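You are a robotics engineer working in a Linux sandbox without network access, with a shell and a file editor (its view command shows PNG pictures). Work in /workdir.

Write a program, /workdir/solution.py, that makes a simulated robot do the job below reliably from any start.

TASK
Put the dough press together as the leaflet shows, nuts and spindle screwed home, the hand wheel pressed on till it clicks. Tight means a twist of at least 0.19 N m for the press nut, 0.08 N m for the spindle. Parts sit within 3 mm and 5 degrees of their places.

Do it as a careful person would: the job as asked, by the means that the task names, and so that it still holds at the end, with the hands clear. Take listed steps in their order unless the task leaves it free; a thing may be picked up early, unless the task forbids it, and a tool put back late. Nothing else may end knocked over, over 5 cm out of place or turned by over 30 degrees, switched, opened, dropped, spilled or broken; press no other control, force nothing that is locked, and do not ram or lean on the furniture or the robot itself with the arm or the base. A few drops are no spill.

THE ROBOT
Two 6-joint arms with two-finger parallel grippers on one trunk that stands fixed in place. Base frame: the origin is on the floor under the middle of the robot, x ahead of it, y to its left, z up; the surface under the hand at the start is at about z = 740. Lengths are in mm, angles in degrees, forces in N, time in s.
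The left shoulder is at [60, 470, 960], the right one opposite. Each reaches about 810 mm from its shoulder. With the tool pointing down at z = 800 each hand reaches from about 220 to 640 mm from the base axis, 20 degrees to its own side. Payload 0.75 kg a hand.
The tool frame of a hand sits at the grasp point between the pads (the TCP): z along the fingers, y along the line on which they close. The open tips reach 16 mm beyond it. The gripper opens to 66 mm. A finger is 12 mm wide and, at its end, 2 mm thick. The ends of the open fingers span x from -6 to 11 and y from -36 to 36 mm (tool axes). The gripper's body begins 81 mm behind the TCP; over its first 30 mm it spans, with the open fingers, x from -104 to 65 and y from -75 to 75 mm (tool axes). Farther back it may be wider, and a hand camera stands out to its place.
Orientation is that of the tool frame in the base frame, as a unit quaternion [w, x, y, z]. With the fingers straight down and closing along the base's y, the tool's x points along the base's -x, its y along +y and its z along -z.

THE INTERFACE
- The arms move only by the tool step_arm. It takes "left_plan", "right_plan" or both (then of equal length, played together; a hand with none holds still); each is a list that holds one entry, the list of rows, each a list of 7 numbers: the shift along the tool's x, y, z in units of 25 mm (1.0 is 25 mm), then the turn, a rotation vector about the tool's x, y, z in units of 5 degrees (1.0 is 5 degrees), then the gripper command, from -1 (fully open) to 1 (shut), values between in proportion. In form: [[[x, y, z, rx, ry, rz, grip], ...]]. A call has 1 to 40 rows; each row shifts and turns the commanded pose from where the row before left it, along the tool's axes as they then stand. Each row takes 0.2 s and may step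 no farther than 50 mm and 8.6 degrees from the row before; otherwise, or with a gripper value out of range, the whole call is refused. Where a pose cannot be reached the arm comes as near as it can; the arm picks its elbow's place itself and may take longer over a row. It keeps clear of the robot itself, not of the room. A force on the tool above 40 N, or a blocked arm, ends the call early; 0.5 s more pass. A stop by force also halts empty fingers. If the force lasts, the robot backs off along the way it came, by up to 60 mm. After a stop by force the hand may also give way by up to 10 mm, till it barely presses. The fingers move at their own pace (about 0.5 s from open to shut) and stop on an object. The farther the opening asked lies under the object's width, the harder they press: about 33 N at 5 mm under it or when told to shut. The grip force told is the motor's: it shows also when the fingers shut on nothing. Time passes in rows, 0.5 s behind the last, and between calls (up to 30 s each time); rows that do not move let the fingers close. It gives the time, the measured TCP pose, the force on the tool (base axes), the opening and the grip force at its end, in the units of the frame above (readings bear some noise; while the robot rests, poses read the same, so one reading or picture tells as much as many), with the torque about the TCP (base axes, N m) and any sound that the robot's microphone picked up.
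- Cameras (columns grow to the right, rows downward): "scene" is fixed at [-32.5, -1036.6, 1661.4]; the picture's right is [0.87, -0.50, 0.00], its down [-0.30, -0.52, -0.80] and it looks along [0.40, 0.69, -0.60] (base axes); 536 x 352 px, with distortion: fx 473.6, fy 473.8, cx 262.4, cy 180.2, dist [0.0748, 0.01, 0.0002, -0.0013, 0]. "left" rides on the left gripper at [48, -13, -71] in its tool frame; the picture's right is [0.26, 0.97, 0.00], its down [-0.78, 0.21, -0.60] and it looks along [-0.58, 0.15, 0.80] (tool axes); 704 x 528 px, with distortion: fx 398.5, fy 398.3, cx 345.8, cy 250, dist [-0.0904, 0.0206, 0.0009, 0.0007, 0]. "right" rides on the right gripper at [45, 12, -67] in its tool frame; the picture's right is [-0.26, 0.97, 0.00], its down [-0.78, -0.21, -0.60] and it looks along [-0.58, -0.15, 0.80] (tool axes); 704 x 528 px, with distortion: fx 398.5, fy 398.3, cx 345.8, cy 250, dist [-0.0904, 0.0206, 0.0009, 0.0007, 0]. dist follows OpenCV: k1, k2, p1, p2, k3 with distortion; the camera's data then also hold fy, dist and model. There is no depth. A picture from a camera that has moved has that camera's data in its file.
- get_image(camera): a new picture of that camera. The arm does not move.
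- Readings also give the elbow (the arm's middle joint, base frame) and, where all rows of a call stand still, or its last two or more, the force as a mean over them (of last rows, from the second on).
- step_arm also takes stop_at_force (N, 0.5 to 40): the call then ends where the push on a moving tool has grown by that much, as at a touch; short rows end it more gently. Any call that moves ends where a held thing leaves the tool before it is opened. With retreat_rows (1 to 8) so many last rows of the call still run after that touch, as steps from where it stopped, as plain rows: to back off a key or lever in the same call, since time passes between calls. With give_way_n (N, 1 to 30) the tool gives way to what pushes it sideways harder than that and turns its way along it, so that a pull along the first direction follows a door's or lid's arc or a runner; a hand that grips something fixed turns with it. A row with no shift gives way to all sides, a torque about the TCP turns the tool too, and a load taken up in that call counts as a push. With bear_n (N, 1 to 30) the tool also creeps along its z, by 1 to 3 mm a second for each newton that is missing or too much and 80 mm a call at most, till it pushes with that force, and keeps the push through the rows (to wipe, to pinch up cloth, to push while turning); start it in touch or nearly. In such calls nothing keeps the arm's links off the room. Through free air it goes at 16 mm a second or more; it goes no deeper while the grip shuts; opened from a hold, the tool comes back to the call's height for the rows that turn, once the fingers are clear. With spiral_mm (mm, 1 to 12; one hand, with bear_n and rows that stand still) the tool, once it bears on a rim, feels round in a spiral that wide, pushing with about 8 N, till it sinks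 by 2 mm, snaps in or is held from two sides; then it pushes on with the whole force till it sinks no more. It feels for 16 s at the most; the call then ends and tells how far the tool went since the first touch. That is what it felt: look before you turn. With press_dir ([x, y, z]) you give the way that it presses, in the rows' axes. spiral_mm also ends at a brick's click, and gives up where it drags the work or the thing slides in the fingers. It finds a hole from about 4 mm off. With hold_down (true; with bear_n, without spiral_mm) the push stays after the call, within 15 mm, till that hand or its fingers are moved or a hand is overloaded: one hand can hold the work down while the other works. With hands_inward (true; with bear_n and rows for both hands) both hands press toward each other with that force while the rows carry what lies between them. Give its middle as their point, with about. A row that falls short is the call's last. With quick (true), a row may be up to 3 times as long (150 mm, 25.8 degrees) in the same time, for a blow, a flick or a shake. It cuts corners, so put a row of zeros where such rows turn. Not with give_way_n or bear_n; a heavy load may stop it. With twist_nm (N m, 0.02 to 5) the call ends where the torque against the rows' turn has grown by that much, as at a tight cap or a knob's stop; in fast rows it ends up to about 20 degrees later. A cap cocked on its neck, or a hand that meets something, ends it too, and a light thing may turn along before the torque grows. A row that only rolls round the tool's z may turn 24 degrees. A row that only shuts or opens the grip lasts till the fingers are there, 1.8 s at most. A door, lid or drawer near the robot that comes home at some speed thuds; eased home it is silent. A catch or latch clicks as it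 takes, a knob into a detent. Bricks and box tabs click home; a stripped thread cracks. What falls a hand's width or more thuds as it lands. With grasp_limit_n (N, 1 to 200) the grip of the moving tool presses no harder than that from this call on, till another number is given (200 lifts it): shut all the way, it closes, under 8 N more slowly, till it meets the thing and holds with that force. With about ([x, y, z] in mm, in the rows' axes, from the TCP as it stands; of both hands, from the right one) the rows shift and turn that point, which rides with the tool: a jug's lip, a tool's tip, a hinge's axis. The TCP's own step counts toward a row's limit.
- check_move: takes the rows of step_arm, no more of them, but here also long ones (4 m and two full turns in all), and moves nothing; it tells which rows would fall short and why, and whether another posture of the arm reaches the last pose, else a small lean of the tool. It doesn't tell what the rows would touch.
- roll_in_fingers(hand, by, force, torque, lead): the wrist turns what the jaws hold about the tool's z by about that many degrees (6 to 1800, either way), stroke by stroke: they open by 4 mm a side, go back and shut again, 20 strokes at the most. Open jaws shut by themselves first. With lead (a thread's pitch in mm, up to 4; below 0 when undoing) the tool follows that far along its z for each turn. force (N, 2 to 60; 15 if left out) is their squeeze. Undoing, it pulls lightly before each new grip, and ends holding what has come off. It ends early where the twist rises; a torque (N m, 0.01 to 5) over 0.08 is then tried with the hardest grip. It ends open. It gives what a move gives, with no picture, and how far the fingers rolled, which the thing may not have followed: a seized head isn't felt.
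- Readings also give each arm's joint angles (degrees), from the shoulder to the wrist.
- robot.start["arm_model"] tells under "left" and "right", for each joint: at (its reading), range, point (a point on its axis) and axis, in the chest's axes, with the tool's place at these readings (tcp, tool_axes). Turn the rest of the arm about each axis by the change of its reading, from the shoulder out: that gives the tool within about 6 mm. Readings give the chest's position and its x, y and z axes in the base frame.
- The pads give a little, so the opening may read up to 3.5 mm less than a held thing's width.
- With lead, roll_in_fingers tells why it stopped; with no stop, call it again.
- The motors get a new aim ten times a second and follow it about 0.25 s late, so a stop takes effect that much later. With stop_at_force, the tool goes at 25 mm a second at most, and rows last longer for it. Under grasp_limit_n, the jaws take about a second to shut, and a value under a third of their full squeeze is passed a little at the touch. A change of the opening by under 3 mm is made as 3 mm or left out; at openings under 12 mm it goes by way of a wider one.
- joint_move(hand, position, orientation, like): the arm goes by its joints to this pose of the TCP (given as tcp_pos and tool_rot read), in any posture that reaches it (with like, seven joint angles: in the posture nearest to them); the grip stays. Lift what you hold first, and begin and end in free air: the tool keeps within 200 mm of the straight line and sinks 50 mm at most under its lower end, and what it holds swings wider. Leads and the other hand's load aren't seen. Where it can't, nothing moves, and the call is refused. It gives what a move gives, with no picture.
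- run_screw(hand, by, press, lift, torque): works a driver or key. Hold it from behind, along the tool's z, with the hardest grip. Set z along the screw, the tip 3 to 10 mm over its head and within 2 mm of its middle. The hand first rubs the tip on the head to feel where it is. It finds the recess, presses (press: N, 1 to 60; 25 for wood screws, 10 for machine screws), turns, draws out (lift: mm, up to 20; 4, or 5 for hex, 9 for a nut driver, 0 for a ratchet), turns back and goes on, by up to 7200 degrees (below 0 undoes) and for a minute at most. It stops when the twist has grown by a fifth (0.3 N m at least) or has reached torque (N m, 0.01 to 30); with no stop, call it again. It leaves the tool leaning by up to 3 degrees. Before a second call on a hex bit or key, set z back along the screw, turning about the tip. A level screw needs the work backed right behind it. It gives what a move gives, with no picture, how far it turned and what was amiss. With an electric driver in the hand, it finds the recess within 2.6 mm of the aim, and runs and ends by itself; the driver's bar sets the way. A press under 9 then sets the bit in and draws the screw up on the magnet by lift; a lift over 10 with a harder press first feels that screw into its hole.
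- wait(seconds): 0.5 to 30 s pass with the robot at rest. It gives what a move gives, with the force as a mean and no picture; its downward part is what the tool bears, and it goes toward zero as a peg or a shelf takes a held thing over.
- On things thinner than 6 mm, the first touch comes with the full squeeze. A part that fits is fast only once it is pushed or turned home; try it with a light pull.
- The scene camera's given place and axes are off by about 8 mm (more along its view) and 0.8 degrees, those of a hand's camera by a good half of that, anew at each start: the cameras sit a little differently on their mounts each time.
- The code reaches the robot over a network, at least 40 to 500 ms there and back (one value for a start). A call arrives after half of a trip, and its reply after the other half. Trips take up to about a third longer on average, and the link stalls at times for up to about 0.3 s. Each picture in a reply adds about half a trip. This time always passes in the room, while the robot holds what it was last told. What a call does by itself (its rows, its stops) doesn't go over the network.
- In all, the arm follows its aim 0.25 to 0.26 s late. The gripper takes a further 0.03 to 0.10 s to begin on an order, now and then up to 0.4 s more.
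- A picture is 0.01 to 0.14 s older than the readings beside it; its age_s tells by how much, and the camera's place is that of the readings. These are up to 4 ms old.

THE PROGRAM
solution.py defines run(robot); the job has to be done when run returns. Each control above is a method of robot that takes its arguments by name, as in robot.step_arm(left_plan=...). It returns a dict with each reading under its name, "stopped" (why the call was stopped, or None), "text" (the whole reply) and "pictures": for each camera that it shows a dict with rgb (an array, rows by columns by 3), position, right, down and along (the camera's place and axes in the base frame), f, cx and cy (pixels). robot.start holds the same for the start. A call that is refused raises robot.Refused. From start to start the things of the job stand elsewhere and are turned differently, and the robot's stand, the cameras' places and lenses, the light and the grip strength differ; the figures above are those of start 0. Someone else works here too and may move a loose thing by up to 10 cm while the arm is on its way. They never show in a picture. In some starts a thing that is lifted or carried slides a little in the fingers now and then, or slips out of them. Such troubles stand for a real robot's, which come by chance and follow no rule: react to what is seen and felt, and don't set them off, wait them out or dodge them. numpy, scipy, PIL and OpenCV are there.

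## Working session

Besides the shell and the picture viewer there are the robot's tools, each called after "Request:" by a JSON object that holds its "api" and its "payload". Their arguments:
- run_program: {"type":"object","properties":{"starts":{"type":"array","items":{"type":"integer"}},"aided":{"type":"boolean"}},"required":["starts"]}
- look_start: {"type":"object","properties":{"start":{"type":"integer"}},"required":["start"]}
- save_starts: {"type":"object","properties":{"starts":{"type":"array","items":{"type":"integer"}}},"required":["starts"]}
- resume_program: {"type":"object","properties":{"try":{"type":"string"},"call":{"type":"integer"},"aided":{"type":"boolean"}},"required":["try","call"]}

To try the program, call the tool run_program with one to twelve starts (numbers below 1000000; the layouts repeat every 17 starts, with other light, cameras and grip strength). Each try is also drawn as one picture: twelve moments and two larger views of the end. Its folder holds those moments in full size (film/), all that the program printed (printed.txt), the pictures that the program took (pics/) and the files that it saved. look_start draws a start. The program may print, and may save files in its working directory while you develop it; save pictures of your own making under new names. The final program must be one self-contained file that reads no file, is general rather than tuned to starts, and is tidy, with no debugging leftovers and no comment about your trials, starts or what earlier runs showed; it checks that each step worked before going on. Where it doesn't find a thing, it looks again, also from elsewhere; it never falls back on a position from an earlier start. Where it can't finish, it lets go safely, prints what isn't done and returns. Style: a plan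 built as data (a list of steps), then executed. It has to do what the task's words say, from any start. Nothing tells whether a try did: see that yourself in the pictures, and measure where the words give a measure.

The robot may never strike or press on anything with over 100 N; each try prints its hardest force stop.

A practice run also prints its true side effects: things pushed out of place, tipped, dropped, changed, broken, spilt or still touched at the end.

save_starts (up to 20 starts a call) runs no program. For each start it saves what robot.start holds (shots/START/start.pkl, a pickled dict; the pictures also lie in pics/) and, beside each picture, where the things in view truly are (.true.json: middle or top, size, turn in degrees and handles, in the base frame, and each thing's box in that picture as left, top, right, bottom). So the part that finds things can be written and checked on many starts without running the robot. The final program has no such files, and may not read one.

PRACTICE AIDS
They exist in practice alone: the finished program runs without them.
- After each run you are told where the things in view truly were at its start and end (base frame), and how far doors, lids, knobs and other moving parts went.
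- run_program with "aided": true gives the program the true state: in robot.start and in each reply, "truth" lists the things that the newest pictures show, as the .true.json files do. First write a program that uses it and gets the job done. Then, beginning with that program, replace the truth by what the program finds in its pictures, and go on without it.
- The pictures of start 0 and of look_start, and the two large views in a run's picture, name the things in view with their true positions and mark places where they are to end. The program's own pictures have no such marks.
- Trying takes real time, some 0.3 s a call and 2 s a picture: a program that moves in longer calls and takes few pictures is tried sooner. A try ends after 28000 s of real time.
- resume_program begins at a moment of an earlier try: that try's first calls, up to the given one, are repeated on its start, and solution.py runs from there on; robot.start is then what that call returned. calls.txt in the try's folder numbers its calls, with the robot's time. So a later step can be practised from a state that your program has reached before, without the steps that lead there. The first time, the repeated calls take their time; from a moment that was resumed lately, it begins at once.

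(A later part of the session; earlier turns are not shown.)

```bash
cd /workdir; cat src/55_things.py src/60_bench.py
```

```text
# ---------------------------------------------------------------- the things and how they are found

Sighting = namedtuple('Sighting', 'pose quality paint merit seen')

UPRIGHT, ANY_TILT = np.zeros(1), np.arange(-180, 180, 5)
HALF_TURNS, ANY_TURN = np.array([0, 180]), np.arange(0, 360, 15)

# A place for the pads: the part's width there, the height on the part, the point (x, z) of the pads that goes to that
# height, the tool's tilts against the part's axis at which the camera sees the part go in, the tool's turns, and by
# how much wider than the part the fingers open.
Hold = namedtuple('Hold', 'width height pad tilts turns play', defaults=[np.arange(-25, 71, 5), ANY_TURN, 10])
Hold.opening = property(lambda hold: hold.width + hold.play)


class Thing:
    def __init__(self, name, shape, hand, *holds, least=0.5, more=()):
        """The holds serve to put it on the press; these and more serve to move it about.  least: the poorest fit to believe."""
        self.name, self.shape, self.hand, self.holds, self.least = name, shape, hand, holds, least
        self.grabs = [hold._replace(tilts=ANY_TILT) for hold in (*holds, *more) if hold.tilts is not UPRIGHT]
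        self.pose = self.seat = self.last = self.missed = None
        self.dropped, self.mistaken = False, []

    @property
    def middle(self):
        return apply(self.pose, (0, 0, self.shape.height / 2))

    def lose(self, near):
        self.pose, self.seat, self.last, self.dropped = None, None, near, True

    def believes(self, sighting):
        return sighting.quality >= self.least and sighting.seen >= 22 and sighting.quality + sighting.paint / 2 >= self.least + 0.2

    def is_sure(self, sighting):
        return sighting.merit >= self.least + 0.8 or sighting.quality >= self.least + 0.2


def parts():
    """The parts of the press, the easiest to tell first."""
    def at_tips(width, height):
        return Hold(width, height, (3.5, 13), play=6)

    wheel = Hold(49.5, 7.5, (3.5, 11), turns=np.arange(22.5, 360, 45))
    return [*[Thing(name, shape, 'left', Hold(52, 8.5, (3.5, 12)), more=[at_tips(52, 4), at_tips(52, 10)])
              for name, shape in (('noodle die', NOODLE_DIE), ('ribbon die', RIBBON_DIE))],
            Thing('piston', PISTON, 'left', Hold(16, 56, (3.5, 8)), more=[Hold(16, 40, (3.5, 12)), Hold(43, 5, (3.5, 11))]),
            Thing('barrel', BARREL, 'left', Hold(51, 40, (3, 5)), least=0.6, more=[Hold(51, 29, (3.5, 8))]),
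            Thing('yoke', YOKE, 'right', Hold(26, 7.5, (3.5, 11), turns=HALF_TURNS), Hold(24, 17, (3.5, 12.5))),
            Thing('hand wheel', WHEEL, 'right', wheel, more=[wheel._replace(height=11, pad=(3.5, 13), play=7)]),
            *[Thing(name, NUT, 'right', Hold(25.4, 9.5, (1.5, 11), UPRIGHT), Hold(25.4, 9.5, (3.5, 11)),
                    more=[at_tips(25.4, 7), at_tips(25.4, 13)]) for name in ('first nut', 'second nut')],
            Thing('spindle', SPINDLE, 'right', Hold(22, 37, (1.5, 11), UPRIGHT), Hold(22, 36, (3, 9), np.arange(55, 71, 5)),
                  least=0.4, more=[Hold(11.6, 20, (3.5, 11)), at_tips(10, 49)])]


def slot_heading(view, T):
    """Which way the slots run on a ribbon die that lies at T."""
    spots = grid(*[np.linspace(-12, 12, 61)] * 2, [DIE_TOP]).reshape(61, 61, 3)
    pixels = view.project(apply(T, spots))
    across_x, across_y = np.gradient(sample(view.tone, pixels).mean(2))
    shown = view.cells(pixels)[2] & (norm(spots[..., :2], axis=2) < 12)
    return np.degrees(np.angle(((across_y - 1j * across_x)[shown] ** 2).sum())) / 2


def judge(view, shape, match, others):
    inside, outside = (share[0] for share in view.painted(shape, match.pose, match.pose[None], others)) if shape.finish else (1, 0)
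    return Sighting(view.arm.camera(view) @ match.pose, match.quality, inside, match.quality + inside - 0.7 * outside, match.seen)


def sight(view, shape, T, sigma, others=(), height=2.5, tilt=0.5):
    """Measures a thing that lies about at the pose T; others (shape, pose) may hide it.  Poses are in the base frame."""
    back, into = inv(view.arm.camera(view)), carry(frame(T[:3, :3]) @ shift(z=-shape.height / 2))
    doubt = into @ spread(sigma, sigma, height, tilt, tilt, min(1.5 * sigma, 500 / shape.radius)) @ into.T
    others = [(other, back @ pose) for other, pose in others]
    match = view.locate(shape, back @ T, doubt, others)
    if shape is RIBBON_DIE:
        match = match._replace(pose=match.pose @ frame(Rz(slot_heading(view, match.pose))))
    return judge(view, shape, match, others)


def agreement(view, shape, T):
    T = inv(view.arm.camera(view)) @ T
    return view.scan(shape, T, T[None], 4)[0]


def search(view, shape, tilts, spots, floor, sway, others=(), yaws=None):
    """Sightings of a thing that lies over one of the spots at one of the tilts, give or take sway."""
    back, poses, scores, found = inv(view.arm.camera(view)), [], [], []
    for tilt in tilts:
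        level = apply(shape.resting(tilt, 0, (0, 0), floor), (0, 0, shape.height / 2))[2]
        P, turns = apply(back, np.c_[spots, np.full(len(spots), level)]), yaws
        rows, columns, free = view.cells(view.project(P))
        if yaws is None:
            free &= (P[:, 2] > 60) & (P[:, 2] < 620) & (view.busy[rows, columns] > 0.01)
            if shape.finish:
                free &= cv2.blur(view.paints[shape.finish], (9, 9))[rows, columns] > 0.35
            period = 360 if tilt % 180 else shape.period
            turns = np.arange(0, period, max(min(15, 400 / shape.radius), 2.5 * sway)) if period else [0]
        patch = np.where(free | (yaws is not None), (spots // max(90, 2 * shape.radius)) @ (1, 100), np.nan)
        for inside in (patch == k for k in np.unique(patch[~np.isnan(patch)])):
            width = float(np.clip(900 / P[inside, 2].mean(), 2 + shape.radius / 70, 6))
            for yaw in turns:
                poses.append(shape.resting(tilt, yaw, spots[inside], floor))
                scores.append(view.scan(shape, back @ poses[-1][inside.sum() // 2], back @ poses[-1], width, most=50))
    if not poses:
        return []
    poses, scores = np.concatenate(poses), np.concatenate(scores)
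    ends, least = apply(poses, [(0, 0, 0), (0, 0, shape.height)]), max(0.2, 0.55 * scores.max())
    while len(found) < 3 and scores.max() > least:
        best = scores.argmax()
        one = sight(view, shape, poses[best], 3 + shape.radius / 70, others, 2.5 + sway / 4, sway)
        found.append(one._replace(merit=one.merit - sway / 100))
        scores[norm(ends - ends[best], axis=2).max(1) < 18] = 0
    return found


# ---------------------------------------------------------------- the bench: what stands where, and ways through it

ROBOT_FRONT, ROBOT_TOP, CRUISE = 185, 835, 822
PLATFORM = Shape(900, 95, Box((-300, -700, 0), (ROBOT_FRONT, 700, ROBOT_TOP - TABLE), 'T', step=100))
LOOKOUTS = [((520, 380), 400, 0), ((520, 200), 400, 0), ((330, 290), 380, -15), ((330, 110), 380, -15), ((500, 0), 440, 10)]
STAND_VIEWS = [(300, 10, 0), (300, 10, 60), (350, 32, 0), (300, 10, -60)]


class Bench:
    def __init__(self, robot):
        self.robot = robot
        self.arms = {hand: Arm(robot, hand) for hand in SIDE}
        self.gauge, self.stand_found, self.stand_touched = Gauge(list(self.arms.values())), False, False
        self.parts = {part.name: part for part in parts()}
        self.trays = [Thing(hand + ' tray', TRAY, hand, least=0.35) for hand in SIDE]
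        self.socket = Thing('socket', SOCKET, 'right', least=0.55)
        self.things = [*self.trays, *self.parts.values(), self.socket]

    def mounted(self, skip=None):
        """The parts on the press, with their poses in the stand's frame."""
        return [(part.shape, part.seat) for part in self.parts.values() if part.seat is not None and part is not skip]

    def solids(self, skip=None):
        """The shape and pose of all that stands on the table."""
        found = [(TRAY_RIM if thing.shape is TRAY else thing.shape, thing.pose) for thing in self.things
                 if thing.pose is not None and thing.seat is None and thing is not skip]
        if self.stand_found:
            found += [(shape, self.gauge.stand @ seat) for shape, seat in [(STAND, np.eye(4)), *self.mounted(skip)]]
        return found

    @property
    def far_edge(self):
        """Where the leaflet may begin, behind the trays."""
        return max([tray.middle[0] + 152 for tray in self.trays if tray.pose is not None], default=690)

    def clearance(self, tools, balls, solids, floor=TABLE):
        """At each of the tool's poses, how far the balls that ride on it keep from the room."""
        P, r = apply(tools, balls[:, :3]), balls[:, 3]
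        room = np.minimum(P[..., 2] - floor, 0.94 * (self.far_edge - P[..., 0]) + 0.34 * (P[..., 2] - TABLE))
        for shape, pose in [(PLATFORM, shift(z=TABLE)), *solids]:
            near = (norm(P[..., :2] - pose[:2, 3], axis=-1) - r < shape.radius + shape.height * np.sin(np.radians(lean(pose))) + 30) \
                & (P[..., 2] - r < pose[2, 3] + shape.height + min(shape.radius, 26) + 5)
            if near.any():
                room[near] = np.minimum(room[near], shape.distance(apply(inv(pose), P[near])))
        return np.minimum((room - r).min(-1), 30)

    def balls(self, arm):
        balls = hand_balls(arm.hand, max(arm.opening, arm.gap))
        if arm.held:
            rim = apply(arm.grip, arm.held.shape.rim[::max(1, len(arm.held.shape.rim) // 45)])
            balls = np.vstack([balls, np.c_[rim, np.zeros(len(rim))]])
        return balls

    def other(self, arm):
        return next(one for one in self.arms.values() if one is not arm)

    def route(self, arm, goal):
        """Joint angles that lead straight up, across and straight down to the goal."""
        balls, solids, rises = self.balls(arm), self.solids(), np.arange(0, 261, 10.0)
        columns = [joints_for(arm.hand, frame(p=np.outer(rises, (0, 0, 1))) @ T) for T in (arm.pose, goal)]
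        costs = []
        for column in columns:
            tools = forward(arm.hand, column)
            room, low = self.clearance(tools, balls, solids), (apply(tools, balls[:, :3])[..., 2] - balls[:, 3]).min(1)
            costs.append(4 * np.maximum(min(room[0], 3) - 1 - np.minimum.accumulate(room), 0) + 0.02 * rises
                         + np.maximum(18 - room, 0) + 0.3 * np.maximum(CRUISE - low, 0))
        choices = [(costs[0][i] + costs[1][j], i, j) for i in range(0, len(rises), 2) for j in range(0, len(rises), 2)]
        best = None
        for cost, i, j in sorted(choices):
            if best and cost >= best[0]:
                break
            across = np.linspace(columns[0][i], columns[1][j], 16)
            room = self.clearance(forward(arm.hand, across), balls, solids).min()
            if best is None or cost + max(18 - room, 0) < best[0]:
                best = cost + max(18 - room, 0), room, columns[0][:i + 1], across, columns[1][j::-1]
        log('  route', arm.hand, goal[:3, 3], 'cost', best[0], 'room', best[1], len(best[2]), len(best[4]))  #dbg
        if best[1] < 2:
            raise Trouble('no free way for the %s hand' % arm.hand)
        return best[2:]

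    def go(self, arm, goal):
        """Takes the hand through free air to the goal, with the other hand out of the way."""
        self.park(self.other(arm))
        arm.parked = False
        self.travel(arm, goal)

    def travel(self, arm, goal):
        for _ in range(3):
            up, across, down = self.route(arm, goal)
            if arm.lost and len(up) > 1:
                arm.follow(up, 0.4)
                up = up[:0]
            if arm.lost:
                arm.regain()
            paces = np.r_[np.linspace(0.25, 0.8, len(up)), np.full(len(across), 0.7 if arm.held else 1), np.linspace(0.8, 0.25, len(down))]
            if arm.follow(np.vstack([up, across, down]), paces):
                return
        raise Trouble('the %s arm is held up' % arm.hand)

    def park(self, arm):
        if not arm.parked:
            self.travel(arm, pointing(arm.hand, (320, 430 * SIDE[arm.hand], 1020)))
            arm.parked, arm.opening = True, 0 if arm.held else FULL_OPENING

    def viewpoint(self, arm, point, distance, pitch=0, roll=0, row=-0.2):
        """A pose within reach from which the hand's camera sees the point."""
        for more in range(0, 60, 4):
            T = pointing(arm.hand, point, pitch + more, roll)
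            T[:3, 3] -= T[:3, :3] @ (arm.mount @ [0, row * (distance + more), distance + more, 1])[:3]
            if slack(inverse(arm.hand, T)) > 1 and self.clearance(T[None], self.balls(arm), self.solids())[0] > 20:
                return T
        return None

    def look(self, arm, *where):
        """A picture from a viewpoint; empty fingers open wide for it."""
        opening, arm.opening = arm.opening, arm.opening if arm.held else FULL_OPENING
        T = self.viewpoint(arm, *where)
        wide, arm.opening = arm.opening, opening
        if T is not None:
            self.go(arm, T)
            if arm.opening != wide:
                arm.set_opening(wide)
        return arm.picture()

    def landmark(self, arm):
        """The shape by which the stand is told, and what may hide it, in the stand's frame."""
        yoke = self.parts['yoke']
        hiding = [(arm.held.shape, inv(self.gauge.stand) @ arm.pose @ arm.grip)] if arm.held else []
        return STAND if yoke.seat is None else YOKED_STAND, self.mounted(yoke) + hiding

    def see_stand(self, view):
        """The stand's pose as this picture shows it, or None."""
        match = self.gauge.see_stand(view, *self.landmark(view.arm))
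        self.stand_touched &= match is None
        return match and view.arm.camera(view) @ match.pose

    def touch_stand(self):
        self.gauge.loosen(1.5)
        self.stand_touched = True

    def free_spots(self, spots, radius, skip=None):
        """Those of the spots where a thing of this radius has room beside the known ones."""
        spots = spots[(spots[:, 0] > ROBOT_FRONT + radius) & (spots[:, 0] < self.far_edge + 10 - radius)]
        for shape, pose in self.solids(skip):
            if shape is not TRAY_RIM:
                spots = spots[shape.distance(apply(inv(pose), np.c_[spots, np.full(len(spots), TRAY_FLOOR + 6)])) > radius]
        return spots

    def off_trays(self, spots):
        """How far the spots lie outside the trays' rims; less than 0 on a tray."""
        inside = [abs((spots - tray.pose[:2, 3]) @ tray.pose[:2, :2]) for tray in self.trays if tray.pose is not None]
        return np.min([np.full(len(spots), 999.0)] + [combine(one[:, 0] - 140, one[:, 1] - 125) for one in inside], 0)

    def lies(self, part, spots):
        """How a part may lie over the spots.  One that has fallen may also be on the stand, or lean on something."""
        sizes, floor = (part.shape.radius, part.shape.height / 2), (TABLE + TRAY_FLOOR) / 2
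        free = self.free_spots(spots, min(sizes) - 5, part)
        if not part.dropped:
            return [(part.shape.rests[:1], free, floor, 0.5)]
        on_stand = spots[plate_distance(self.gauge.state[None, 24:], spots) < 0]
        P = np.c_[spots, np.full(len(spots), TRAY_FLOOR + 6)]
        room = np.min([shape.distance(apply(inv(pose), P)) for shape, pose in self.solids(part)], 0)
        return [*[([tilt], free, floor, 0.5) for tilt in part.shape.rests],
                *[(part.shape.rests, on_stand, TABLE + level, 3) for level in (RING_FLOOR, CRADLE_TOP)],
                (range(15, 170, 15 if len(spots) < 1000 else 30), spots[(room > -15) & (room < max(sizes) + 5)], floor, 8)]

    def sightings(self, thing, views, around=None, reach=0):
        """Searches the views for the thing; the best sighting comes first."""
        if thing.shape is TRAY:
            spots = grid(np.arange(420, 640, 8.0), SIDE[thing.hand] * np.arange(110, 480, 8.0))
            lies, yaws = [([0], spots, TABLE + 2, 0.5)], np.arange(-20, 21, 4)
        else:
            spots = grid(np.arange(190, 790, 4.0), np.arange(-680, 680, 4.0))
            if around is not None:
                spots = spots[norm(spots - around[:2], axis=1) < reach]
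            for wrong in thing.mistaken:
                spots = spots[norm(spots - wrong[:2], axis=1) > 15]
            lies, yaws = self.lies(thing, spots), None
        found = [one for view in views for lie in lies for one in search(view, thing.shape, *lie, self.solids(thing), yaws)
                 if thing.believes(one) and one.paint >= 0.55]
        if thing.shape is TRAY:
            found = [one._replace(merit=sum(agreement(view, TRAY, one.pose) for view in views)) for one in found]
        found.sort(key=lambda one: -one.merit - 0.1 * (self.off_trays(one.pose[None, :2, 3])[0] < 0))
        log('  find', thing.name, [(one.pose[:3, 3].round().tolist(), round(lean(one.pose)), *np.round(one[1:], 2).tolist()) for one in found[:3]])  #dbg
        return found

    def find(self, thing, *where):
        for sighting in self.sightings(thing, *where)[:1]:
            thing.pose = sighting.pose

    def measure(self, part, view, sigma):
        """Measures a loose part from near by, and gives the sighting if it is to be believed.  Where its place is
        known only roughly, it may as well lie the other way round; one that has fallen may lean on something."""
        others = self.solids(part)
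        best = sight(view, part.shape, part.pose, sigma, others, min(sigma, 3))
        log('  loose', part.name, round(lean(part.pose)), best[1:], between(part.pose, best.pose))  #dbg
        for other in self.sightings(part, [view], part.middle, 45)[:1] if sigma > 5 else []:
            if other.merit > best.merit + 0.05 or not part.believes(best):
                best = other
        if part.dropped or part.shape is SPINDLE:
            other = sight(view, part.shape, best.pose, 2, others, 4, 8)
            log('  leaning', round(lean(other.pose)), other[1:])  #dbg
            best = other if other.quality > best.quality + 0.08 else best
        snap(part.name, view, [(part.shape, best.pose)])  #dbg
        if part.dropped: log('  measured', part.name, apply(best.pose, (0, 0, part.shape.height / 2)), round(lean(best.pose)), best[1:], 'truly', truly(part))  #dbg
        if not part.believes(best):
            return None
        part.pose = best.pose
        part.last = part.middle
        return best

    def lookouts(self, part):
        """The arms and ways of looking for a part: about where it was last, then all over the table."""
        arms = sorted(self.arms.values(), key=lambda arm: (arm.parked, arm.hand != part.hand))
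        if part.last is not None:
            spot = (*part.last[:2], TABLE + 10)
            near = [arm for arm in arms if norm(spot - SHOULDER[arm.hand]) < 780]
            yield from ((arm, spot, *way) for arm in near for way in ((280, 0, 0), (340, 0, 60), (300, 25, -60)))
        for arm in sorted(arms, key=lambda arm: arm.hand != part.hand):
            yield from ((arm, (x, SIDE[arm.hand] * y, TABLE + 10), distance, pitch, 0, -0.12) for (x, y), distance, pitch in LOOKOUTS)

    def look_for(self, part):
        """Searches for a part, and takes a closer look at all that may be it."""
        maybe, seen = [], []
        for arm, *where in self.lookouts(part):
            part.pose = None
            view = self.look(arm, *where)
            snap('lookout', view, [])  #dbg
            for sighting in self.sightings(part, [view])[:2]:
                part.pose = sighting.pose
                if all(norm(part.middle - spot) > 20 for spot in seen):
                    seen.append(part.middle)
                    near = arm if norm(part.middle - SHOULDER[arm.hand]) < 740 else self.arms['left' if part.middle[1] > 0 else 'right']
                    close = self.measure(part, self.look(near, part.middle, 175, 0, 0, -0.05), 7)
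                    if close and part.is_sure(close):
                        return
                    maybe += [close] * bool(close)
        part.pose, part.dropped = max(maybe, key=lambda one: one.merit).pose if maybe else None, True
        if not maybe:
            part.mistaken = []
            raise Trouble('the %s is nowhere to be seen' % part.name)
```

```bash
cd /workdir; cat src/65_grips.py src/70_setup.py src/75_carry.py src/90_plan.py
```

```text
# ---------------------------------------------------------------- choosing grips

Grip = namedtuple('Grip', 'score arm hold tool')
NONE = -100.0


def grips(hold, turns):
    """The tool's poses in the part's frame, by tilt and turn."""
    return frame(Rz(turns)[None] @ Ry(hold.tilts)[:, None] @ DOWN, (0, 0, hold.height)) @ shift(-hold.pad[0], 0, -hold.pad[1])


def rate(bench, arm, part, pose, hold, tools, spare=1, taking=False):
    """How good each of the tool's poses is to come down on, to take the part at this pose or to put it there."""
    balls, solids, floor = hand_balls(arm.hand, hold.opening), bench.solids(part), part.shape.lowest(pose) - 4
    tools, score = pose @ tools, np.full(tools.shape[:-2], NONE)
    joints = np.minimum(slack(inverse(arm.hand, tools)), slack(inverse(arm.hand, shift(z=35) @ tools)))
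    ok = (joints > 3 * spare - 1.5) & (lean(tools) > 107)
    ok[ok] = (part.shape.distance(apply(inv(pose) @ tools[ok], balls[:, :3])) - balls[:, 3]).min(-1, initial=9) > -1.5
    if taking or floor < TRAY_FLOOR:
        balls = np.vstack([hand_balls(arm.hand, hold.width)[:24], balls])
    else:
        balls, floor = balls[balls[:, 2] < 8], TABLE - 5
    if ok.any():
        room = np.min([bench.clearance(shift(z=rise) @ tools[ok], balls, solids, floor) for rise in (0, 25, 55)], 0)
        body = (apply(tools[ok], balls[-14:, :3])[..., 2] - balls[-14:, 3]).min(1) - floor - 7
        room, roll = np.minimum(room, body), inverse(arm.hand, tools[ok])[:, 5]
        worth = 0.3 * np.minimum(joints[ok], 10) + 0.8 * np.minimum(room, 8) - 0.04 * (180 - lean(tools[ok])) - 0.012 * abs(roll)
        score[ok] = np.where(room > 2 * spare - 1.5, worth, NONE)
    return score


def takings(bench, part, pose, holds, spare=1):
    """For each arm and hold, how good each grip is to take the part at this pose."""
    return [(arm, hold, rate(bench, arm, part, pose, hold, grips(hold, hold.turns), spare, True) - 2 * rank)
            for arm in bench.arms.values() for rank, hold in enumerate(holds)]


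def best_grip(bench, part, ways, goal, turns, spare=1):
    """The best of the ways to take the part such that it can be put at goal, turned by one of turns."""
    best = Grip(NONE, None, None, None)
    for arm, hold, taking in ways:
        some = taking.max(1) > NONE
        if some.any():
            ends, which = np.unique((hold.turns[:, None] + turns) % 360, return_inverse=True)
            putting = rate(bench, arm, part, goal, hold, grips(hold, ends)[some], spare)[:, which.reshape(len(hold.turns), -1)].max(2)
            score = np.where(np.minimum(taking[some], putting) > NONE, taking[some] + putting, NONE)
            if score.max() > best.score:
                best = Grip(score.max(), arm, hold, grips(hold, hold.turns)[some][np.unravel_index(score.argmax(), score.shape)])
    return best


# ---------------------------------------------------------------- getting to know the arms and the bench

def check_cameras(bench):
    """Raises both hands and learns from the fingers how each camera sits."""
    for hand, arm in bench.arms.items():
        arm.regain()
        arm.parked = False
        arm.glide(shift(z=max(0, 1000 - arm.pose[2, 3])) @ arm.pose, 0.8)
        for y in (370, 300, 440):
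            arm.follow(np.linspace(arm.aim, inverse(hand, pointing(hand, (400, SIDE[hand] * y, 1050), 50)), 20)[1:])
            views = []
            for opening in (25, 45, FULL_OPENING):
                arm.set_opening(opening)
                views.append((arm.picture(masked=False), arm.gap))
            if bench.gauge.see_fingers(arm, views):
                break
        else:
            raise Trouble('the %s camera does not show the fingers' % hand)
        bench.park(arm)


def find_stand(bench, arm, reach=None):
    """Searches for the stand from several sides: within reach of where it was, then all over the table."""
    for middle, reach in [(bench.gauge.state[24:26].copy(), reach)] * bool(reach) + [(np.array([480.0, 0]), 220)]:
        for aside, roll in (((0, 0), 0), ((0, 90), 0), ((0, -90), 0), ((-110, 0), 40), ((90, 0), -40)):
            view = bench.look(arm, (*(middle + aside), TABLE + 40), 420, 10, roll, -0.18)
            if bench.gauge.find_stand(view, *bench.landmark(arm), middle, reach):
                bench.stand_found, bench.stand_touched = True, False
                return
    raise Trouble('the stand is nowhere to be seen')


def refind_stand(bench, arm):
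    """Finds the stand again after it was touched."""
    if bench.see_stand(bench.look(arm, apply(bench.gauge.stand, (0, 0, 70)), *STAND_VIEWS[0])) is None:
        find_stand(bench, arm, 66)
    bench.see_stand(bench.look(arm, apply(bench.gauge.stand, (0, 0, 70)), *STAND_VIEWS[1]))


def study_stand(bench, arm):
    """Looks at the stand from four sides, which also tells the arm's errors."""
    for _ in range(3):
        if not bench.stand_found:
            find_stand(bench, arm)
        middle = apply(bench.gauge.stand, (0, 0, 50))
        if sum(bench.see_stand(bench.look(arm, middle, *way)) is not None for way in STAND_VIEWS) >= 3:
            return
        bench.stand_found = False
    raise Trouble('the stand cannot be made out')


def survey(bench, hand):
    """Finds the stand, the tray and the parts on one hand's side."""
    arm, tray = bench.arms[hand], bench.trays[hand == 'right']
    study_stand(bench, arm)
    views = [bench.look(arm, (x, SIDE[hand] * y, TABLE + 10), distance, pitch, 0, -0.12) for (x, y), distance, pitch in LOOKOUTS[::-1]]
    for view in views:
        bench.see_stand(view)
    bench.find(tray, views[1:])
    middle = np.array([480, SIDE[hand] * 280]) if tray.pose is None else tray.middle
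    for thing in bench.things[2:]:
        if thing.hand == hand:
            bench.find(thing, views, middle, 120 if thing is bench.socket else 340)
    for view in views[1::3]: snap('survey', view, bench.solids())  #dbg


# ---------------------------------------------------------------- taking parts up and putting them down

def measure_held(arm, view):
    """Measures how the part sits between the pads."""
    part, into = arm.held, carry(shift(-arm.hold.pad[0], 0, -arm.hold.pad[1]) @ arm.grip)
    for sigmas in ((1, 0.4, 1, 0.7, 2, 1), (3, 0.5, 4, 1, 12, 2)):
        match = view.locate(part.shape, inv(arm.mount) @ arm.grip, into @ spread(sigmas) @ into.T)
        log('  held', part.name, match.quality, match.seen, between(arm.grip, arm.mount @ match.pose))  #dbg
        if match.quality > part.least - 0.05:
            arm.grip = arm.mount @ match.pose
            return True
    return False


def miss(part):
    """Notes that the part was not to be had where it seemed to lie; at the second time that place is ruled out."""
    if part.missed is not None and norm(part.missed - part.last) < 8:
        part.mistaken.append(part.last)
    part.pose, part.missed = None, part.last
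    return False


def take(bench, part, grip):
    """Takes the part up.  False if it does not lie where it was thought to."""
    arm, hold = grip.arm, grip.hold
    arm.opening, planned = hold.opening, part.pose
    over = apply(planned, part.shape.rim)[:, 2].max() - apply(planned @ grip.tool, (0, 0, 16))[2] + 7
    bench.go(arm, shift(z=over + 35) @ planned @ grip.tool)
    for sigma in (7, 2):
        part.last = part.middle
        if not bench.measure(part, arm.picture(), sigma):
            return miss(part)
        moved = between(planned, part.pose)
        if norm(moved[:3]) > 18 or norm(moved[3:]) > 12:
            return False
        tool = part.pose @ grip.tool
        if sigma == 7:
            arm.glide(shift(z=over) @ tool, 0.15)
    arm.creep(tool, (over / 2 + 1, 3, 0.5))
    arm.set_opening(0)
    log('  closed', part.name, arm.gap, arm.reply[arm.hand + '_gripper_force'], between(tool, arm.pose))  #dbg
    if not -6 < arm.gap - hold.width < 1.7:
        arm.set_opening(hold.opening)
        arm.glide(shift(z=over + 20) @ arm.pose, 0.2, free=False)
        return miss(part)
    arm.held, arm.hold, arm.grip = part, hold, inv(arm.pose) @ part.pose
    arm.grip[1, 3] -= apply(arm.grip, (0, 0, hold.height))[1]
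    part.pose, part.missed, part.mistaken = None, None, []
    arm.glide(shift(z=25) @ arm.pose, 0.15)
    view = arm.picture()
    measure_held(arm, view)
    snap('held', view, [(part.shape, arm.pose @ arm.grip)])  #dbg
    return True


def best_turn(bench, arm, goal, turns):
    """The goal for the held part, turned as suits the arm."""
    score = rate(bench, arm, arm.held, goal, arm.hold, frame(Rz(turns)) @ inv(arm.grip), spare=-0.5)
    log('  best turn', score.max(), turns[score.argmax()])  #dbg
    return goal @ frame(Rz(turns[score.argmax()])) if score.max() > NONE else None


def let_go(arm, rise=30):
    part, arm.held = arm.held, None
    part.pose = arm.pose @ arm.grip
    part.last = part.middle
    arm.set_opening(arm.hold.opening)
    arm.glide(shift(z=rise) @ arm.pose, 0.15, free=False)


def set_down(bench, arm, goal):
    """Puts the held part on the table."""
    part = arm.held
    bench.go(arm, shift(z=15) @ goal @ inv(arm.grip))
    measure_held(arm, arm.picture())
    arm.glide(shift(z=-4) @ goal @ inv(arm.grip), 0.06, free=False)
    log('  set down', between(goal, arm.pose @ arm.grip))  #dbg
    let_go(arm, 45)
    part.pose = frame(goal[:3, :3], np.r_[part.pose[:2, 3], goal[2, 3]])
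    if not bench.measure(part, arm.picture(), 5):
        part.pose = None


def open_places(bench, part, near, tilt, avoid=None):
    """Poses where the part has room at this tilt: on the trays, then on the table in front of them, the nearest first."""
    size, places = max(part.shape.radius, part.shape.height / 2), []
    spots = bench.free_spots(grid(np.arange(240, 620, 12.0), np.arange(-500, 501, 12.0)), size + 22, part)
    spots = spots[np.argsort(norm(spots - near, axis=1))]
    spots = spots if avoid is None else spots[~avoid(spots, size + 40)]
    off = bench.off_trays(spots)
    for floor, some in ((TRAY_FLOOR, spots[off < -size - 26]), (TABLE, spots[(off > size + 22) & (spots[:, 0] < 420)])):
        for _ in range(5):
            if len(some):
                places += [part.shape.resting(tilt, yaw, some[0], floor) for yaw in range(0, 360 if tilt else part.shape.period or 1, 30)]
                some = some[norm(some - some[0], axis=1) > 45]
    return places


def put_away(bench, arm):
    """Puts down whatever the hand holds."""
    for tilt in arm.held.shape.rests:
        for place in open_places(bench, arm.held, arm.pose[:2, 3], tilt):
            goal = best_turn(bench, arm, place, ANY_TURN)
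            if goal is not None:
                return set_down(bench, arm, goal)
    raise Trouble('there is no room for the %s' % arm.held.name)


def plan_move(bench, part, near, suits, avoid):
    """A grip and an open place that suits the part.  One that has to be turned far goes by way of its side."""
    def can_be_righted(pose):
        upright = part.shape.resting(rests[0], 0, apply(pose, (0, 0, part.shape.height / 2))[:2], part.shape.lowest(pose))
        return best_grip(bench, part, takings(bench, part, pose, part.grabs, 0.5), upright, ANY_TURN, 0.5).score > NONE

    rests = part.shape.rests
    places = open_places(bench, part, near, rests[0], avoid)
    sides = open_places(bench, part, near, rests[-1], avoid) if rests[-1] and lean(part.pose) > 45 else []
    for spare in (1, 0, -1):
        ways = takings(bench, part, part.pose, part.grabs, spare)
        for some, good in [(places, suits), (sides, can_be_righted), (places * (spare < 0), np.any)]:
            found = ((best_grip(bench, part, ways, place, ANY_TURN, max(spare, 0)), place) for place in some)
            found = list(islice(((grip, place) for grip, place in found if grip.score > NONE and good(place)), 3))
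            if found:
                return max(found, key=lambda pair: pair[0].score)
    raise Trouble('no hand can get at the %s' % part.name)


def move_aside(bench, part, near, suits=lambda place: True, avoid=None):
    grip, place = plan_move(bench, part, near, suits, avoid)
    log(' aside', part.name, grip.score, grip.arm.hand, grip.hold[:2], 180 - lean(grip.tool), round(lean(part.pose)), 'to', round(lean(place)), place[:3, 3], heading(place[:2, 2]))  #dbg
    if take(bench, part, grip):
        goal = best_turn(bench, grip.arm, place, ANY_TURN)
        set_down(bench, grip.arm, place if goal is None else goal)


def fetch(bench, part, place, turns):
    """Gets the part into a hand so that it can go to this place on the stand, by way of the table where a new grip is needed."""
    def grip_at(pose):
        return best_grip(bench, part, takings(bench, part, pose, part.holds), bench.gauge.stand @ place, turns)

    for arm in bench.arms.values():
        if arm.held is part and best_turn(bench, arm, bench.gauge.stand @ place, turns) is not None:
            return arm
        if arm.held:
            put_away(bench, arm)
    for _ in range(8):
        if part.pose is None:
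            bench.look_for(part)
        grip = grip_at(part.pose)
        log(' fetch', part.name, grip.score, grip.arm and (grip.arm.hand, grip.hold.width, 180 - lean(grip.tool), inverse(grip.arm.hand, part.pose @ grip.tool).round()))  #dbg
        if grip.score == NONE:
            move_aside(bench, part, (400, 260 * SIDE[part.hand]), lambda pose: grip_at(pose).score > 9)
        elif take(bench, part, grip):
            return grip.arm
    raise Trouble('the %s cannot be taken up' % part.name)


# ---------------------------------------------------------------- the plan

def on_axis(z):
    return shift(0, POST_Y, z)


def on_stud(name, side):
    return Seat(name, shift(side * POST_X, POST_Y, POST_TOP + YOKE_BAR), STUD_TOP - POST_TOP - YOKE_BAR, 6.5)


PLAN = [
    ('check the hand cameras', check_cameras),
    ('look over the left side', survey, 'left'),
    ('look over the right side', survey, 'right'),
    ('slide the stand within reach', bring_stand_near),
    ('look over the right side again', survey, 'right'),
    ('look over the left side again', survey, 'left'),
    ('lay the noodle die in the cradle', lay_in, Seat('noodle die', on_axis(LEDGE), 4)),
    ('lay the ribbon die in its ring', lay_in, Seat('ribbon die', shift(0, RING_Y, RING_FLOOR), RING_TOP - RING_FLOOR, turns=HALF_TURNS)),
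    ('set the barrel on the die', lay_in, Seat('barrel', on_axis(LEDGE + DIE_BODY), 5, 0, 'noodle die')),
    ('put the piston in the barrel', lay_in, Seat('piston', on_axis(LEDGE + DIE_TOP), 54.5, 5, 'barrel', rub=False)),
    ('put the yoke on the studs', lay_in, Seat('yoke', on_axis(POST_TOP), STUD_TOP - POST_TOP, turns=HALF_TURNS)),
    ('screw the first nut home', screw_in, on_stud('first nut', 1), Thread(1, 0.19)),
    ('screw the second nut home', screw_in, on_stud('second nut', -1), Thread(1, 0.19)),
    ('screw the spindle home', screw_in, Seat('spindle', on_axis(SPINDLE_FOOT), POST_TOP + YOKE_TOP - SPINDLE_FOOT, 14), Thread(3, 0.08)),
    ('press the hand wheel on', press_on, Seat('hand wheel', on_axis(SPINDLE_FOOT + COLLAR_TOP), SPINDLE_TOP - COLLAR_TOP, 3)),
]
TRIES = 5


def attempt(bench, name, action, *arguments):
    try:
        action(bench, *arguments)
        return True
    except (Trouble, bench.robot.Refused, np.linalg.LinAlgError) as trouble:
        print('Trying to %s: %s' % (name, trouble))
        log('TROUBLE', trouble)  #dbg
        return False


def undone(bench, done):
    """The steps that are still to do, or to do again since their part has come off."""
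    def come_off(step):
        return any(isinstance(seat, Seat) and bench.parts[seat.part].seat is None for seat in step)

    done -= {step[0] for step in PLAN if come_off(step)}
    return [step for step in PLAN if step[0] not in done]


def clear_hands(bench):
    for arm in bench.arms.values():
        if arm.held:
            put_away(bench, arm)
        if arm.opening == 0:
            arm.set_opening(min(arm.gap + 10, FULL_OPENING))
    for arm in bench.arms.values():
        bench.park(arm)


def run(robot):
    bench, done, failures = Bench(robot), set(), Counter()
    done |= {step[0] for step in PLAN[:restore(bench)]}  #dbg
    while (steps := undone(bench, done)) and failures[steps[0][0]] < TRIES:
        if not failures[steps[0][0]] and checkpoint(bench, [s[0] for s in PLAN].index(steps[0][0]), steps[0][0]): return  #dbg
        if attempt(bench, *steps[0]):
            done.add(steps[0][0])
        else:
            failures[steps[0][0]] += 1
            attempt(bench, 'look the press over', review)
    checkpoint(bench, len(PLAN), 'end')  #dbg
    any(attempt(bench, 'clear the hands', clear_hands) for _ in range(TRIES))
    print('Not done: ' + '; '.join(step[0] for step in steps) if steps else 'The press is put together.')
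```

```bash
cd /workdir; cat src/85_seat.py
```

```text
# ---------------------------------------------------------------- putting parts on the press

# Where a part ends in the stand's frame, how far above that it first meets what guides it, how far above it
# the fingers stop lowering it, the part that guides it, the turns at which it fits, and whether it may be
# rubbed about to find its way in.
Seat = namedtuple('Seat', 'part place entry stop base turns rub', defaults=[0, None, ANY_TURN, True])
Thread = namedtuple('Thread', 'pitch twist')
HALF_STROKE = 160
COVERED_BY = {'noodle die': 'barrel', 'ribbon die': 'first nut', 'barrel': 'yoke', 'piston': 'yoke', 'yoke': 'first nut'}


def sight_mounted(bench, view, stand, part, place, *sigmas):
    others = [(STAND, stand)] + [(shape, stand @ seat) for shape, seat in bench.mounted(part)]
    if view.arm.held:
        others.append((view.arm.held.shape, view.arm.pose @ view.arm.grip))
    return sight(view, part.shape, stand @ place, sigmas[0], others, *sigmas[1:])


def aim(bench, arm, seat):
    """Where the stand is against the held part; None if the picture does not show both."""
    view = arm.picture()
    stand = bench.see_stand(view) if measure_held(arm, view) else None
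    snap('aim', view, [(bench.landmark(arm)[0], bench.gauge.stand if stand is None else stand), (arm.held.shape, arm.pose @ arm.grip)])  #dbg
    if stand is not None and seat.base:
        base = bench.parts[seat.base]
        sighting = sight_mounted(bench, view, stand, base, base.seat, 0.5, 0.5, 0.4)
        log('  base', base.name, sighting[1:], between(stand @ base.seat, sighting.pose))  #dbg
        if sighting.quality > base.least:
            stand[:2, 3] += (sighting.pose - stand @ base.seat)[:2, 3]
    if stand is not None: compare(bench, arm, stand)  #dbg
    return stand


def line_up(bench, arm, seat):
    """Brings the held part to just above its seat's entry, and gives its pose in the stand's frame and its goal."""
    goal = best_turn(bench, arm, shift(z=seat.stop) @ bench.gauge.stand @ seat.place, seat.turns)
    if goal is None:
        raise Trouble('the %s cannot be brought to its place in this grip' % seat.part)
    place = inv(bench.gauge.stand) @ shift(z=-seat.stop) @ goal

    def hover(stand, rise):
        return shift(z=seat.entry + rise) @ stand @ place @ inv(arm.grip)

    bench.go(arm, hover(bench.gauge.stand, 30))
    for last in (False, True):
        stand = aim(bench, arm, seat)
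        if stand is None and bench.stand_touched:
            refind_stand(bench, bench.other(arm))
            return line_up(bench, arm, seat)
        stand = bench.gauge.stand if stand is None else stand
        if not last or norm(between(arm.pose, hover(stand, 14))[3:]) > 1.5:
            arm.glide(hover(stand, 14 - 3 * last), 0.1)
    arm.creep(hover(stand, 0), (7, 4, 2.5), 1.1)
    return place, stand @ place


def short_of(arm, goal):
    return (arm.pose @ arm.grip - goal)[2, 3]


def lower_in(bench, arm, seat):
    """Lowers the held part into its guide, and gives its goal."""
    def sink(height):
        miss = arm.miss(shift(z=height) @ goal @ inv(arm.grip))
        arm.budge(np.r_[0.6 * miss[:2], miss[2] - 2.5])
        log('  sunk', seat.entry, between(goal, arm.pose @ arm.grip), arm.reply[arm.hand + '_contact_force'])  #dbg

    def entered():
        stand = aim(bench, arm, seat)
        off = between(goal if stand is None else stand @ place, arm.pose @ arm.grip)
        log('  entered', stand is not None, off)  #dbg
        return norm(off[:2]) < 3.5 and off[2] < seat.entry - min(2.5, seat.entry / 4) and norm(off[3:5]) < 7

    for _ in range(4):
        place, goal = line_up(bench, arm, seat)
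        sink(max(seat.entry - 5, seat.stop))
        bench.touch_stand()
        if seat.rub and short_of(arm, goal) > seat.entry - 2.3:
            arm.feel(6, 4)
            log('  felt', seat.entry, between(goal, arm.pose @ arm.grip), arm.reply[arm.hand + '_contact_force'], extra(arm.reply))  #dbg
        if entered():
            if short_of(arm, goal) > seat.stop + 2:
                sink(seat.stop)
            if short_of(arm, goal) < (seat.entry + seat.stop) / 2 + 1:
                return goal
        arm.glide(shift(z=seat.entry + 15 - short_of(arm, goal)) @ arm.pose, 0.1, free=False)
    raise Trouble('the %s does not go in' % seat.part)


def watch(bench, arm, part, place, suits=lambda off: True):
    """Measures a part that should be on the press about at place, from other sides too if it does not seem to be.
    Gives its pose and by how much its middle is off."""
    sighting = None
    for way in (None, (200, 10, 0), (240, 10, 70), (240, 25, -70)):
        view = arm.picture() if way is None else bench.look(arm, apply(bench.gauge.stand @ place, (0, 0, 10)), *way)
        stand = bench.see_stand(view)
        if stand is None and way is not None and bench.stand_touched:
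            refind_stand(bench, arm)
            continue
        stand, middle = bench.gauge.stand if stand is None else stand, shift(z=part.shape.height / 2)
        one = sight_mounted(bench, view, stand, part, place, 1, 2.5, 1.5)
        off = between(stand @ place @ middle, one.pose @ middle)
        log('  watch', part.name, one[1:], off, 'z', (inv(stand) @ one.pose)[2, 3], 'tcp', apply(inv(stand), arm.pose[:3, 3]))  #dbg
        snap('watch', view, [(bench.landmark(arm)[0], stand), (part.shape, one.pose)])  #dbg
        compare(bench, arm, stand)  #dbg
        if one.quality > max(part.least - 0.05, 0.45) and one.paint > 0.2:
            sighting = one
            if suits(off):
                return one.pose, off
    part.lose((bench.gauge.stand @ place)[:3, 3])
    part.pose = sighting and sighting.pose
    raise Trouble('the %s is not at its place' % part.name)


def seated(off):
    return norm(off[:2]) < 2.5 and abs(off[2]) < 2.6 and norm(off[3:5]) < 2.5 and abs(off[5]) < 4.5


def release(bench, arm, seat, goal, height=0):
    """Lets go of a part that is to stay at this height over its place."""
    part = arm.held
    let_go(arm, 45)
    bench.touch_stand()
    part.seat = shift(z=height) @ seat.place @ frame(Rz(heading(goal[:2, 0]) - bench.gauge.state[26]))


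def lay_in(bench, seat):
    """Lays a part in its seat."""
    part = bench.parts[seat.part]
    arm = fetch(bench, part, shift(z=seat.stop) @ seat.place, seat.turns)
    release(bench, arm, seat, lower_in(bench, arm, seat))
    watch(bench, arm, part, part.seat, seated)


def review(bench):
    """Looks whether the parts that lie open on the press are still in place; those that are not count as loose again."""
    arm = min(bench.arms.values(), key=lambda one: one.parked)
    for name, cover in COVERED_BY.items():
        part = bench.parts[name]
        if part.seat is not None and bench.parts[cover].seat is None:
            with suppress(Trouble):
                watch(bench, arm, part, part.seat, seated)


def surround(bench, arm, part, aside):
    """Measures how high a screwed part stands, and brings the open fingers round it, with its axis aside of theirs."""
    hold, last = part.holds[0], arm.pose
    pose, off = watch(bench, arm, part, part.seat, lambda off: norm(off[:2]) < 4)
    part.seat = shift(z=off[2]) @ part.seat
    tool = within_reach(arm.hand, pointing(arm.hand, apply(pose, (0, 0, hold.height)), 0, arm.rolled)) @ shift(-aside, 0, -hold.pad[1])
    if norm(arm.miss(tool)) > 12:
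        if norm(arm.miss(tool)[:2]) > 5 or norm(between(last, arm.pose)) > 5:
            bench.go(arm, shift(z=35) @ tool)
            return surround(bench, arm, part, aside)
        arm.glide(shift(z=part.shape.height - hold.height + 8) @ tool, 0.1)
        arm.creep(tool, (10, 4, 0.5))
    for _ in range(2):
        miss = arm.miss(tool)
        log('   centre', miss)  #dbg
        if norm(miss[:2]) > 12:
            raise Trouble('the fingers do not get round the %s' % part.name)
        if norm(miss[:2]) > 1.2 or abs(miss[2]) > 1.8:
            arm.budge(0.7 * miss)


def clamp(arm, part):
    arm.set_opening(0)
    if abs(arm.gap - part.holds[0].width + 1) > 4:
        arm.set_opening(part.holds[0].opening)
        raise Trouble('the fingers do not hold the %s' % part.name)


def tighten(arm, part, enough):
    """Turns on in small steps, until the twist is enough or the pads slip; gives the twist that the wrist bore."""
    clamp(arm, part)
    twists, most = [0, 0], 0
    for _ in range(10):
        arm.roll(1.5 if twists[-1] > enough - 0.05 else 3)
        twists.append(arm.twist)
        log('  tighten', 'twist', round(arm.twist, 3), 'rolled', arm.rolled, 'lag', arm.reading - arm.command, arm.gap, extra(arm.reply))  #dbg
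        most = max(most, np.mean(twists[-3:]))
        if most > enough or np.mean(twists[-2:]) < most - 0.06:
            break
    arm.set_opening(part.holds[0].opening)
    return most


def screw_in(bench, seat, thread):
    """Starts a part on its thread, and screws it down stroke by stroke until it is tight."""
    part = bench.parts[seat.part]
    if part.seat is None:
        arm = fetch(bench, part, shift(z=seat.stop) @ seat.place, seat.turns)
        goal = lower_in(bench, arm, seat)
        release(bench, arm, seat, goal, short_of(arm, goal))
    arm, hold = bench.arms['right'], part.holds[0]
    arm.opening = hold.opening
    bench.go(arm, pointing(arm.hand, apply(bench.gauge.stand @ part.seat, (0, 0, hold.height + 45)), 0, -HALF_STROKE))
    surround(bench, arm, part, hold.pad[0])
    heights, twists = [], []
    for _ in range(int(1.5 * seat.entry / thread.pitch) + 8):
        heights.append((part.seat - seat.place)[2, 3])
        clamp(arm, part)
        if heights[-1] > max(heights[0] - 1, 3):
            arm.budge(np.array([0, 0, -2.0]))
        free = arm.roll(HALF_STROKE - arm.rolled, 23.5 if heights[-1] > thread.pitch + 1 else 8, twist_nm=0.12)
        log('  stroke', heights[-1], free, 'twist', arm.twist, 'rolled', arm.rolled, 'lag', arm.reading - arm.command, arm.gap, extra(arm.reply))  #dbg
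        arm.set_opening(hold.opening)
        bench.touch_stand()
        sag = TABLE + seat.place[2, 3] + hold.height + hold.pad[1] - arm.pose[2, 3]
        if sag > 2.5:
            arm.glide(shift(z=sag + 1) @ arm.pose, 0.1, free=False)
        arm.roll(-HALF_STROKE - arm.rolled)
        surround(bench, arm, part, hold.pad[0] if free else 3.5)
        if free:
            continue
        twists.append(tighten(arm, part, thread.twist + 0.13))
        if (part.seat - seat.place)[2, 3] > 3.5 and twists.pop() > 0.18:
            arm.roll(-arm.rolled)
            clamp(arm, part)
            arm.roll(-HALF_STROKE)
        elif twists and max(twists) > thread.twist + (0.13, 0.06, 0.03, 0)[min(len(twists), 4) - 1]:
            arm.glide(shift(z=40) @ arm.pose, 0.15, free=False)
            bench.touch_stand()
            watch(bench, arm, part, seat.place, seated)
            part.seat = seat.place
            return
    raise Trouble('the %s does not come tight' % part.name)


def press_on(bench, seat):
    """Presses a part on until it clicks: in the fingers, or with their tips if it is on already."""
    part, arm = bench.parts[seat.part], bench.arms['right']
    clicks = sum(one.clicks for one in bench.arms.values())
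    if part.seat is None:
        arm = fetch(bench, part, seat.place, seat.turns)
        goal = lower_in(bench, arm, seat)
        arm.press(32)
        release(bench, arm, seat, goal)
    else:
        arm.opening = 0
        tips = pointing(arm.hand, apply(bench.gauge.stand @ part.seat, (0, 0, part.shape.height))) @ shift(-3.7, 0, -15.5)
        bench.go(arm, shift(z=25) @ tips)
        arm.creep(tips, (12, 4, -1))
        arm.press(36)
        arm.glide(shift(z=40) @ arm.pose, 0.15, free=False)
        arm.set_opening(FULL_OPENING)
    watch(bench, arm, part, part.seat, lambda off: norm(off[:2]) < 3)
    if sum(one.clicks for one in bench.arms.values()) == clicks:
        raise Trouble('the %s has not clicked' % part.name)
```

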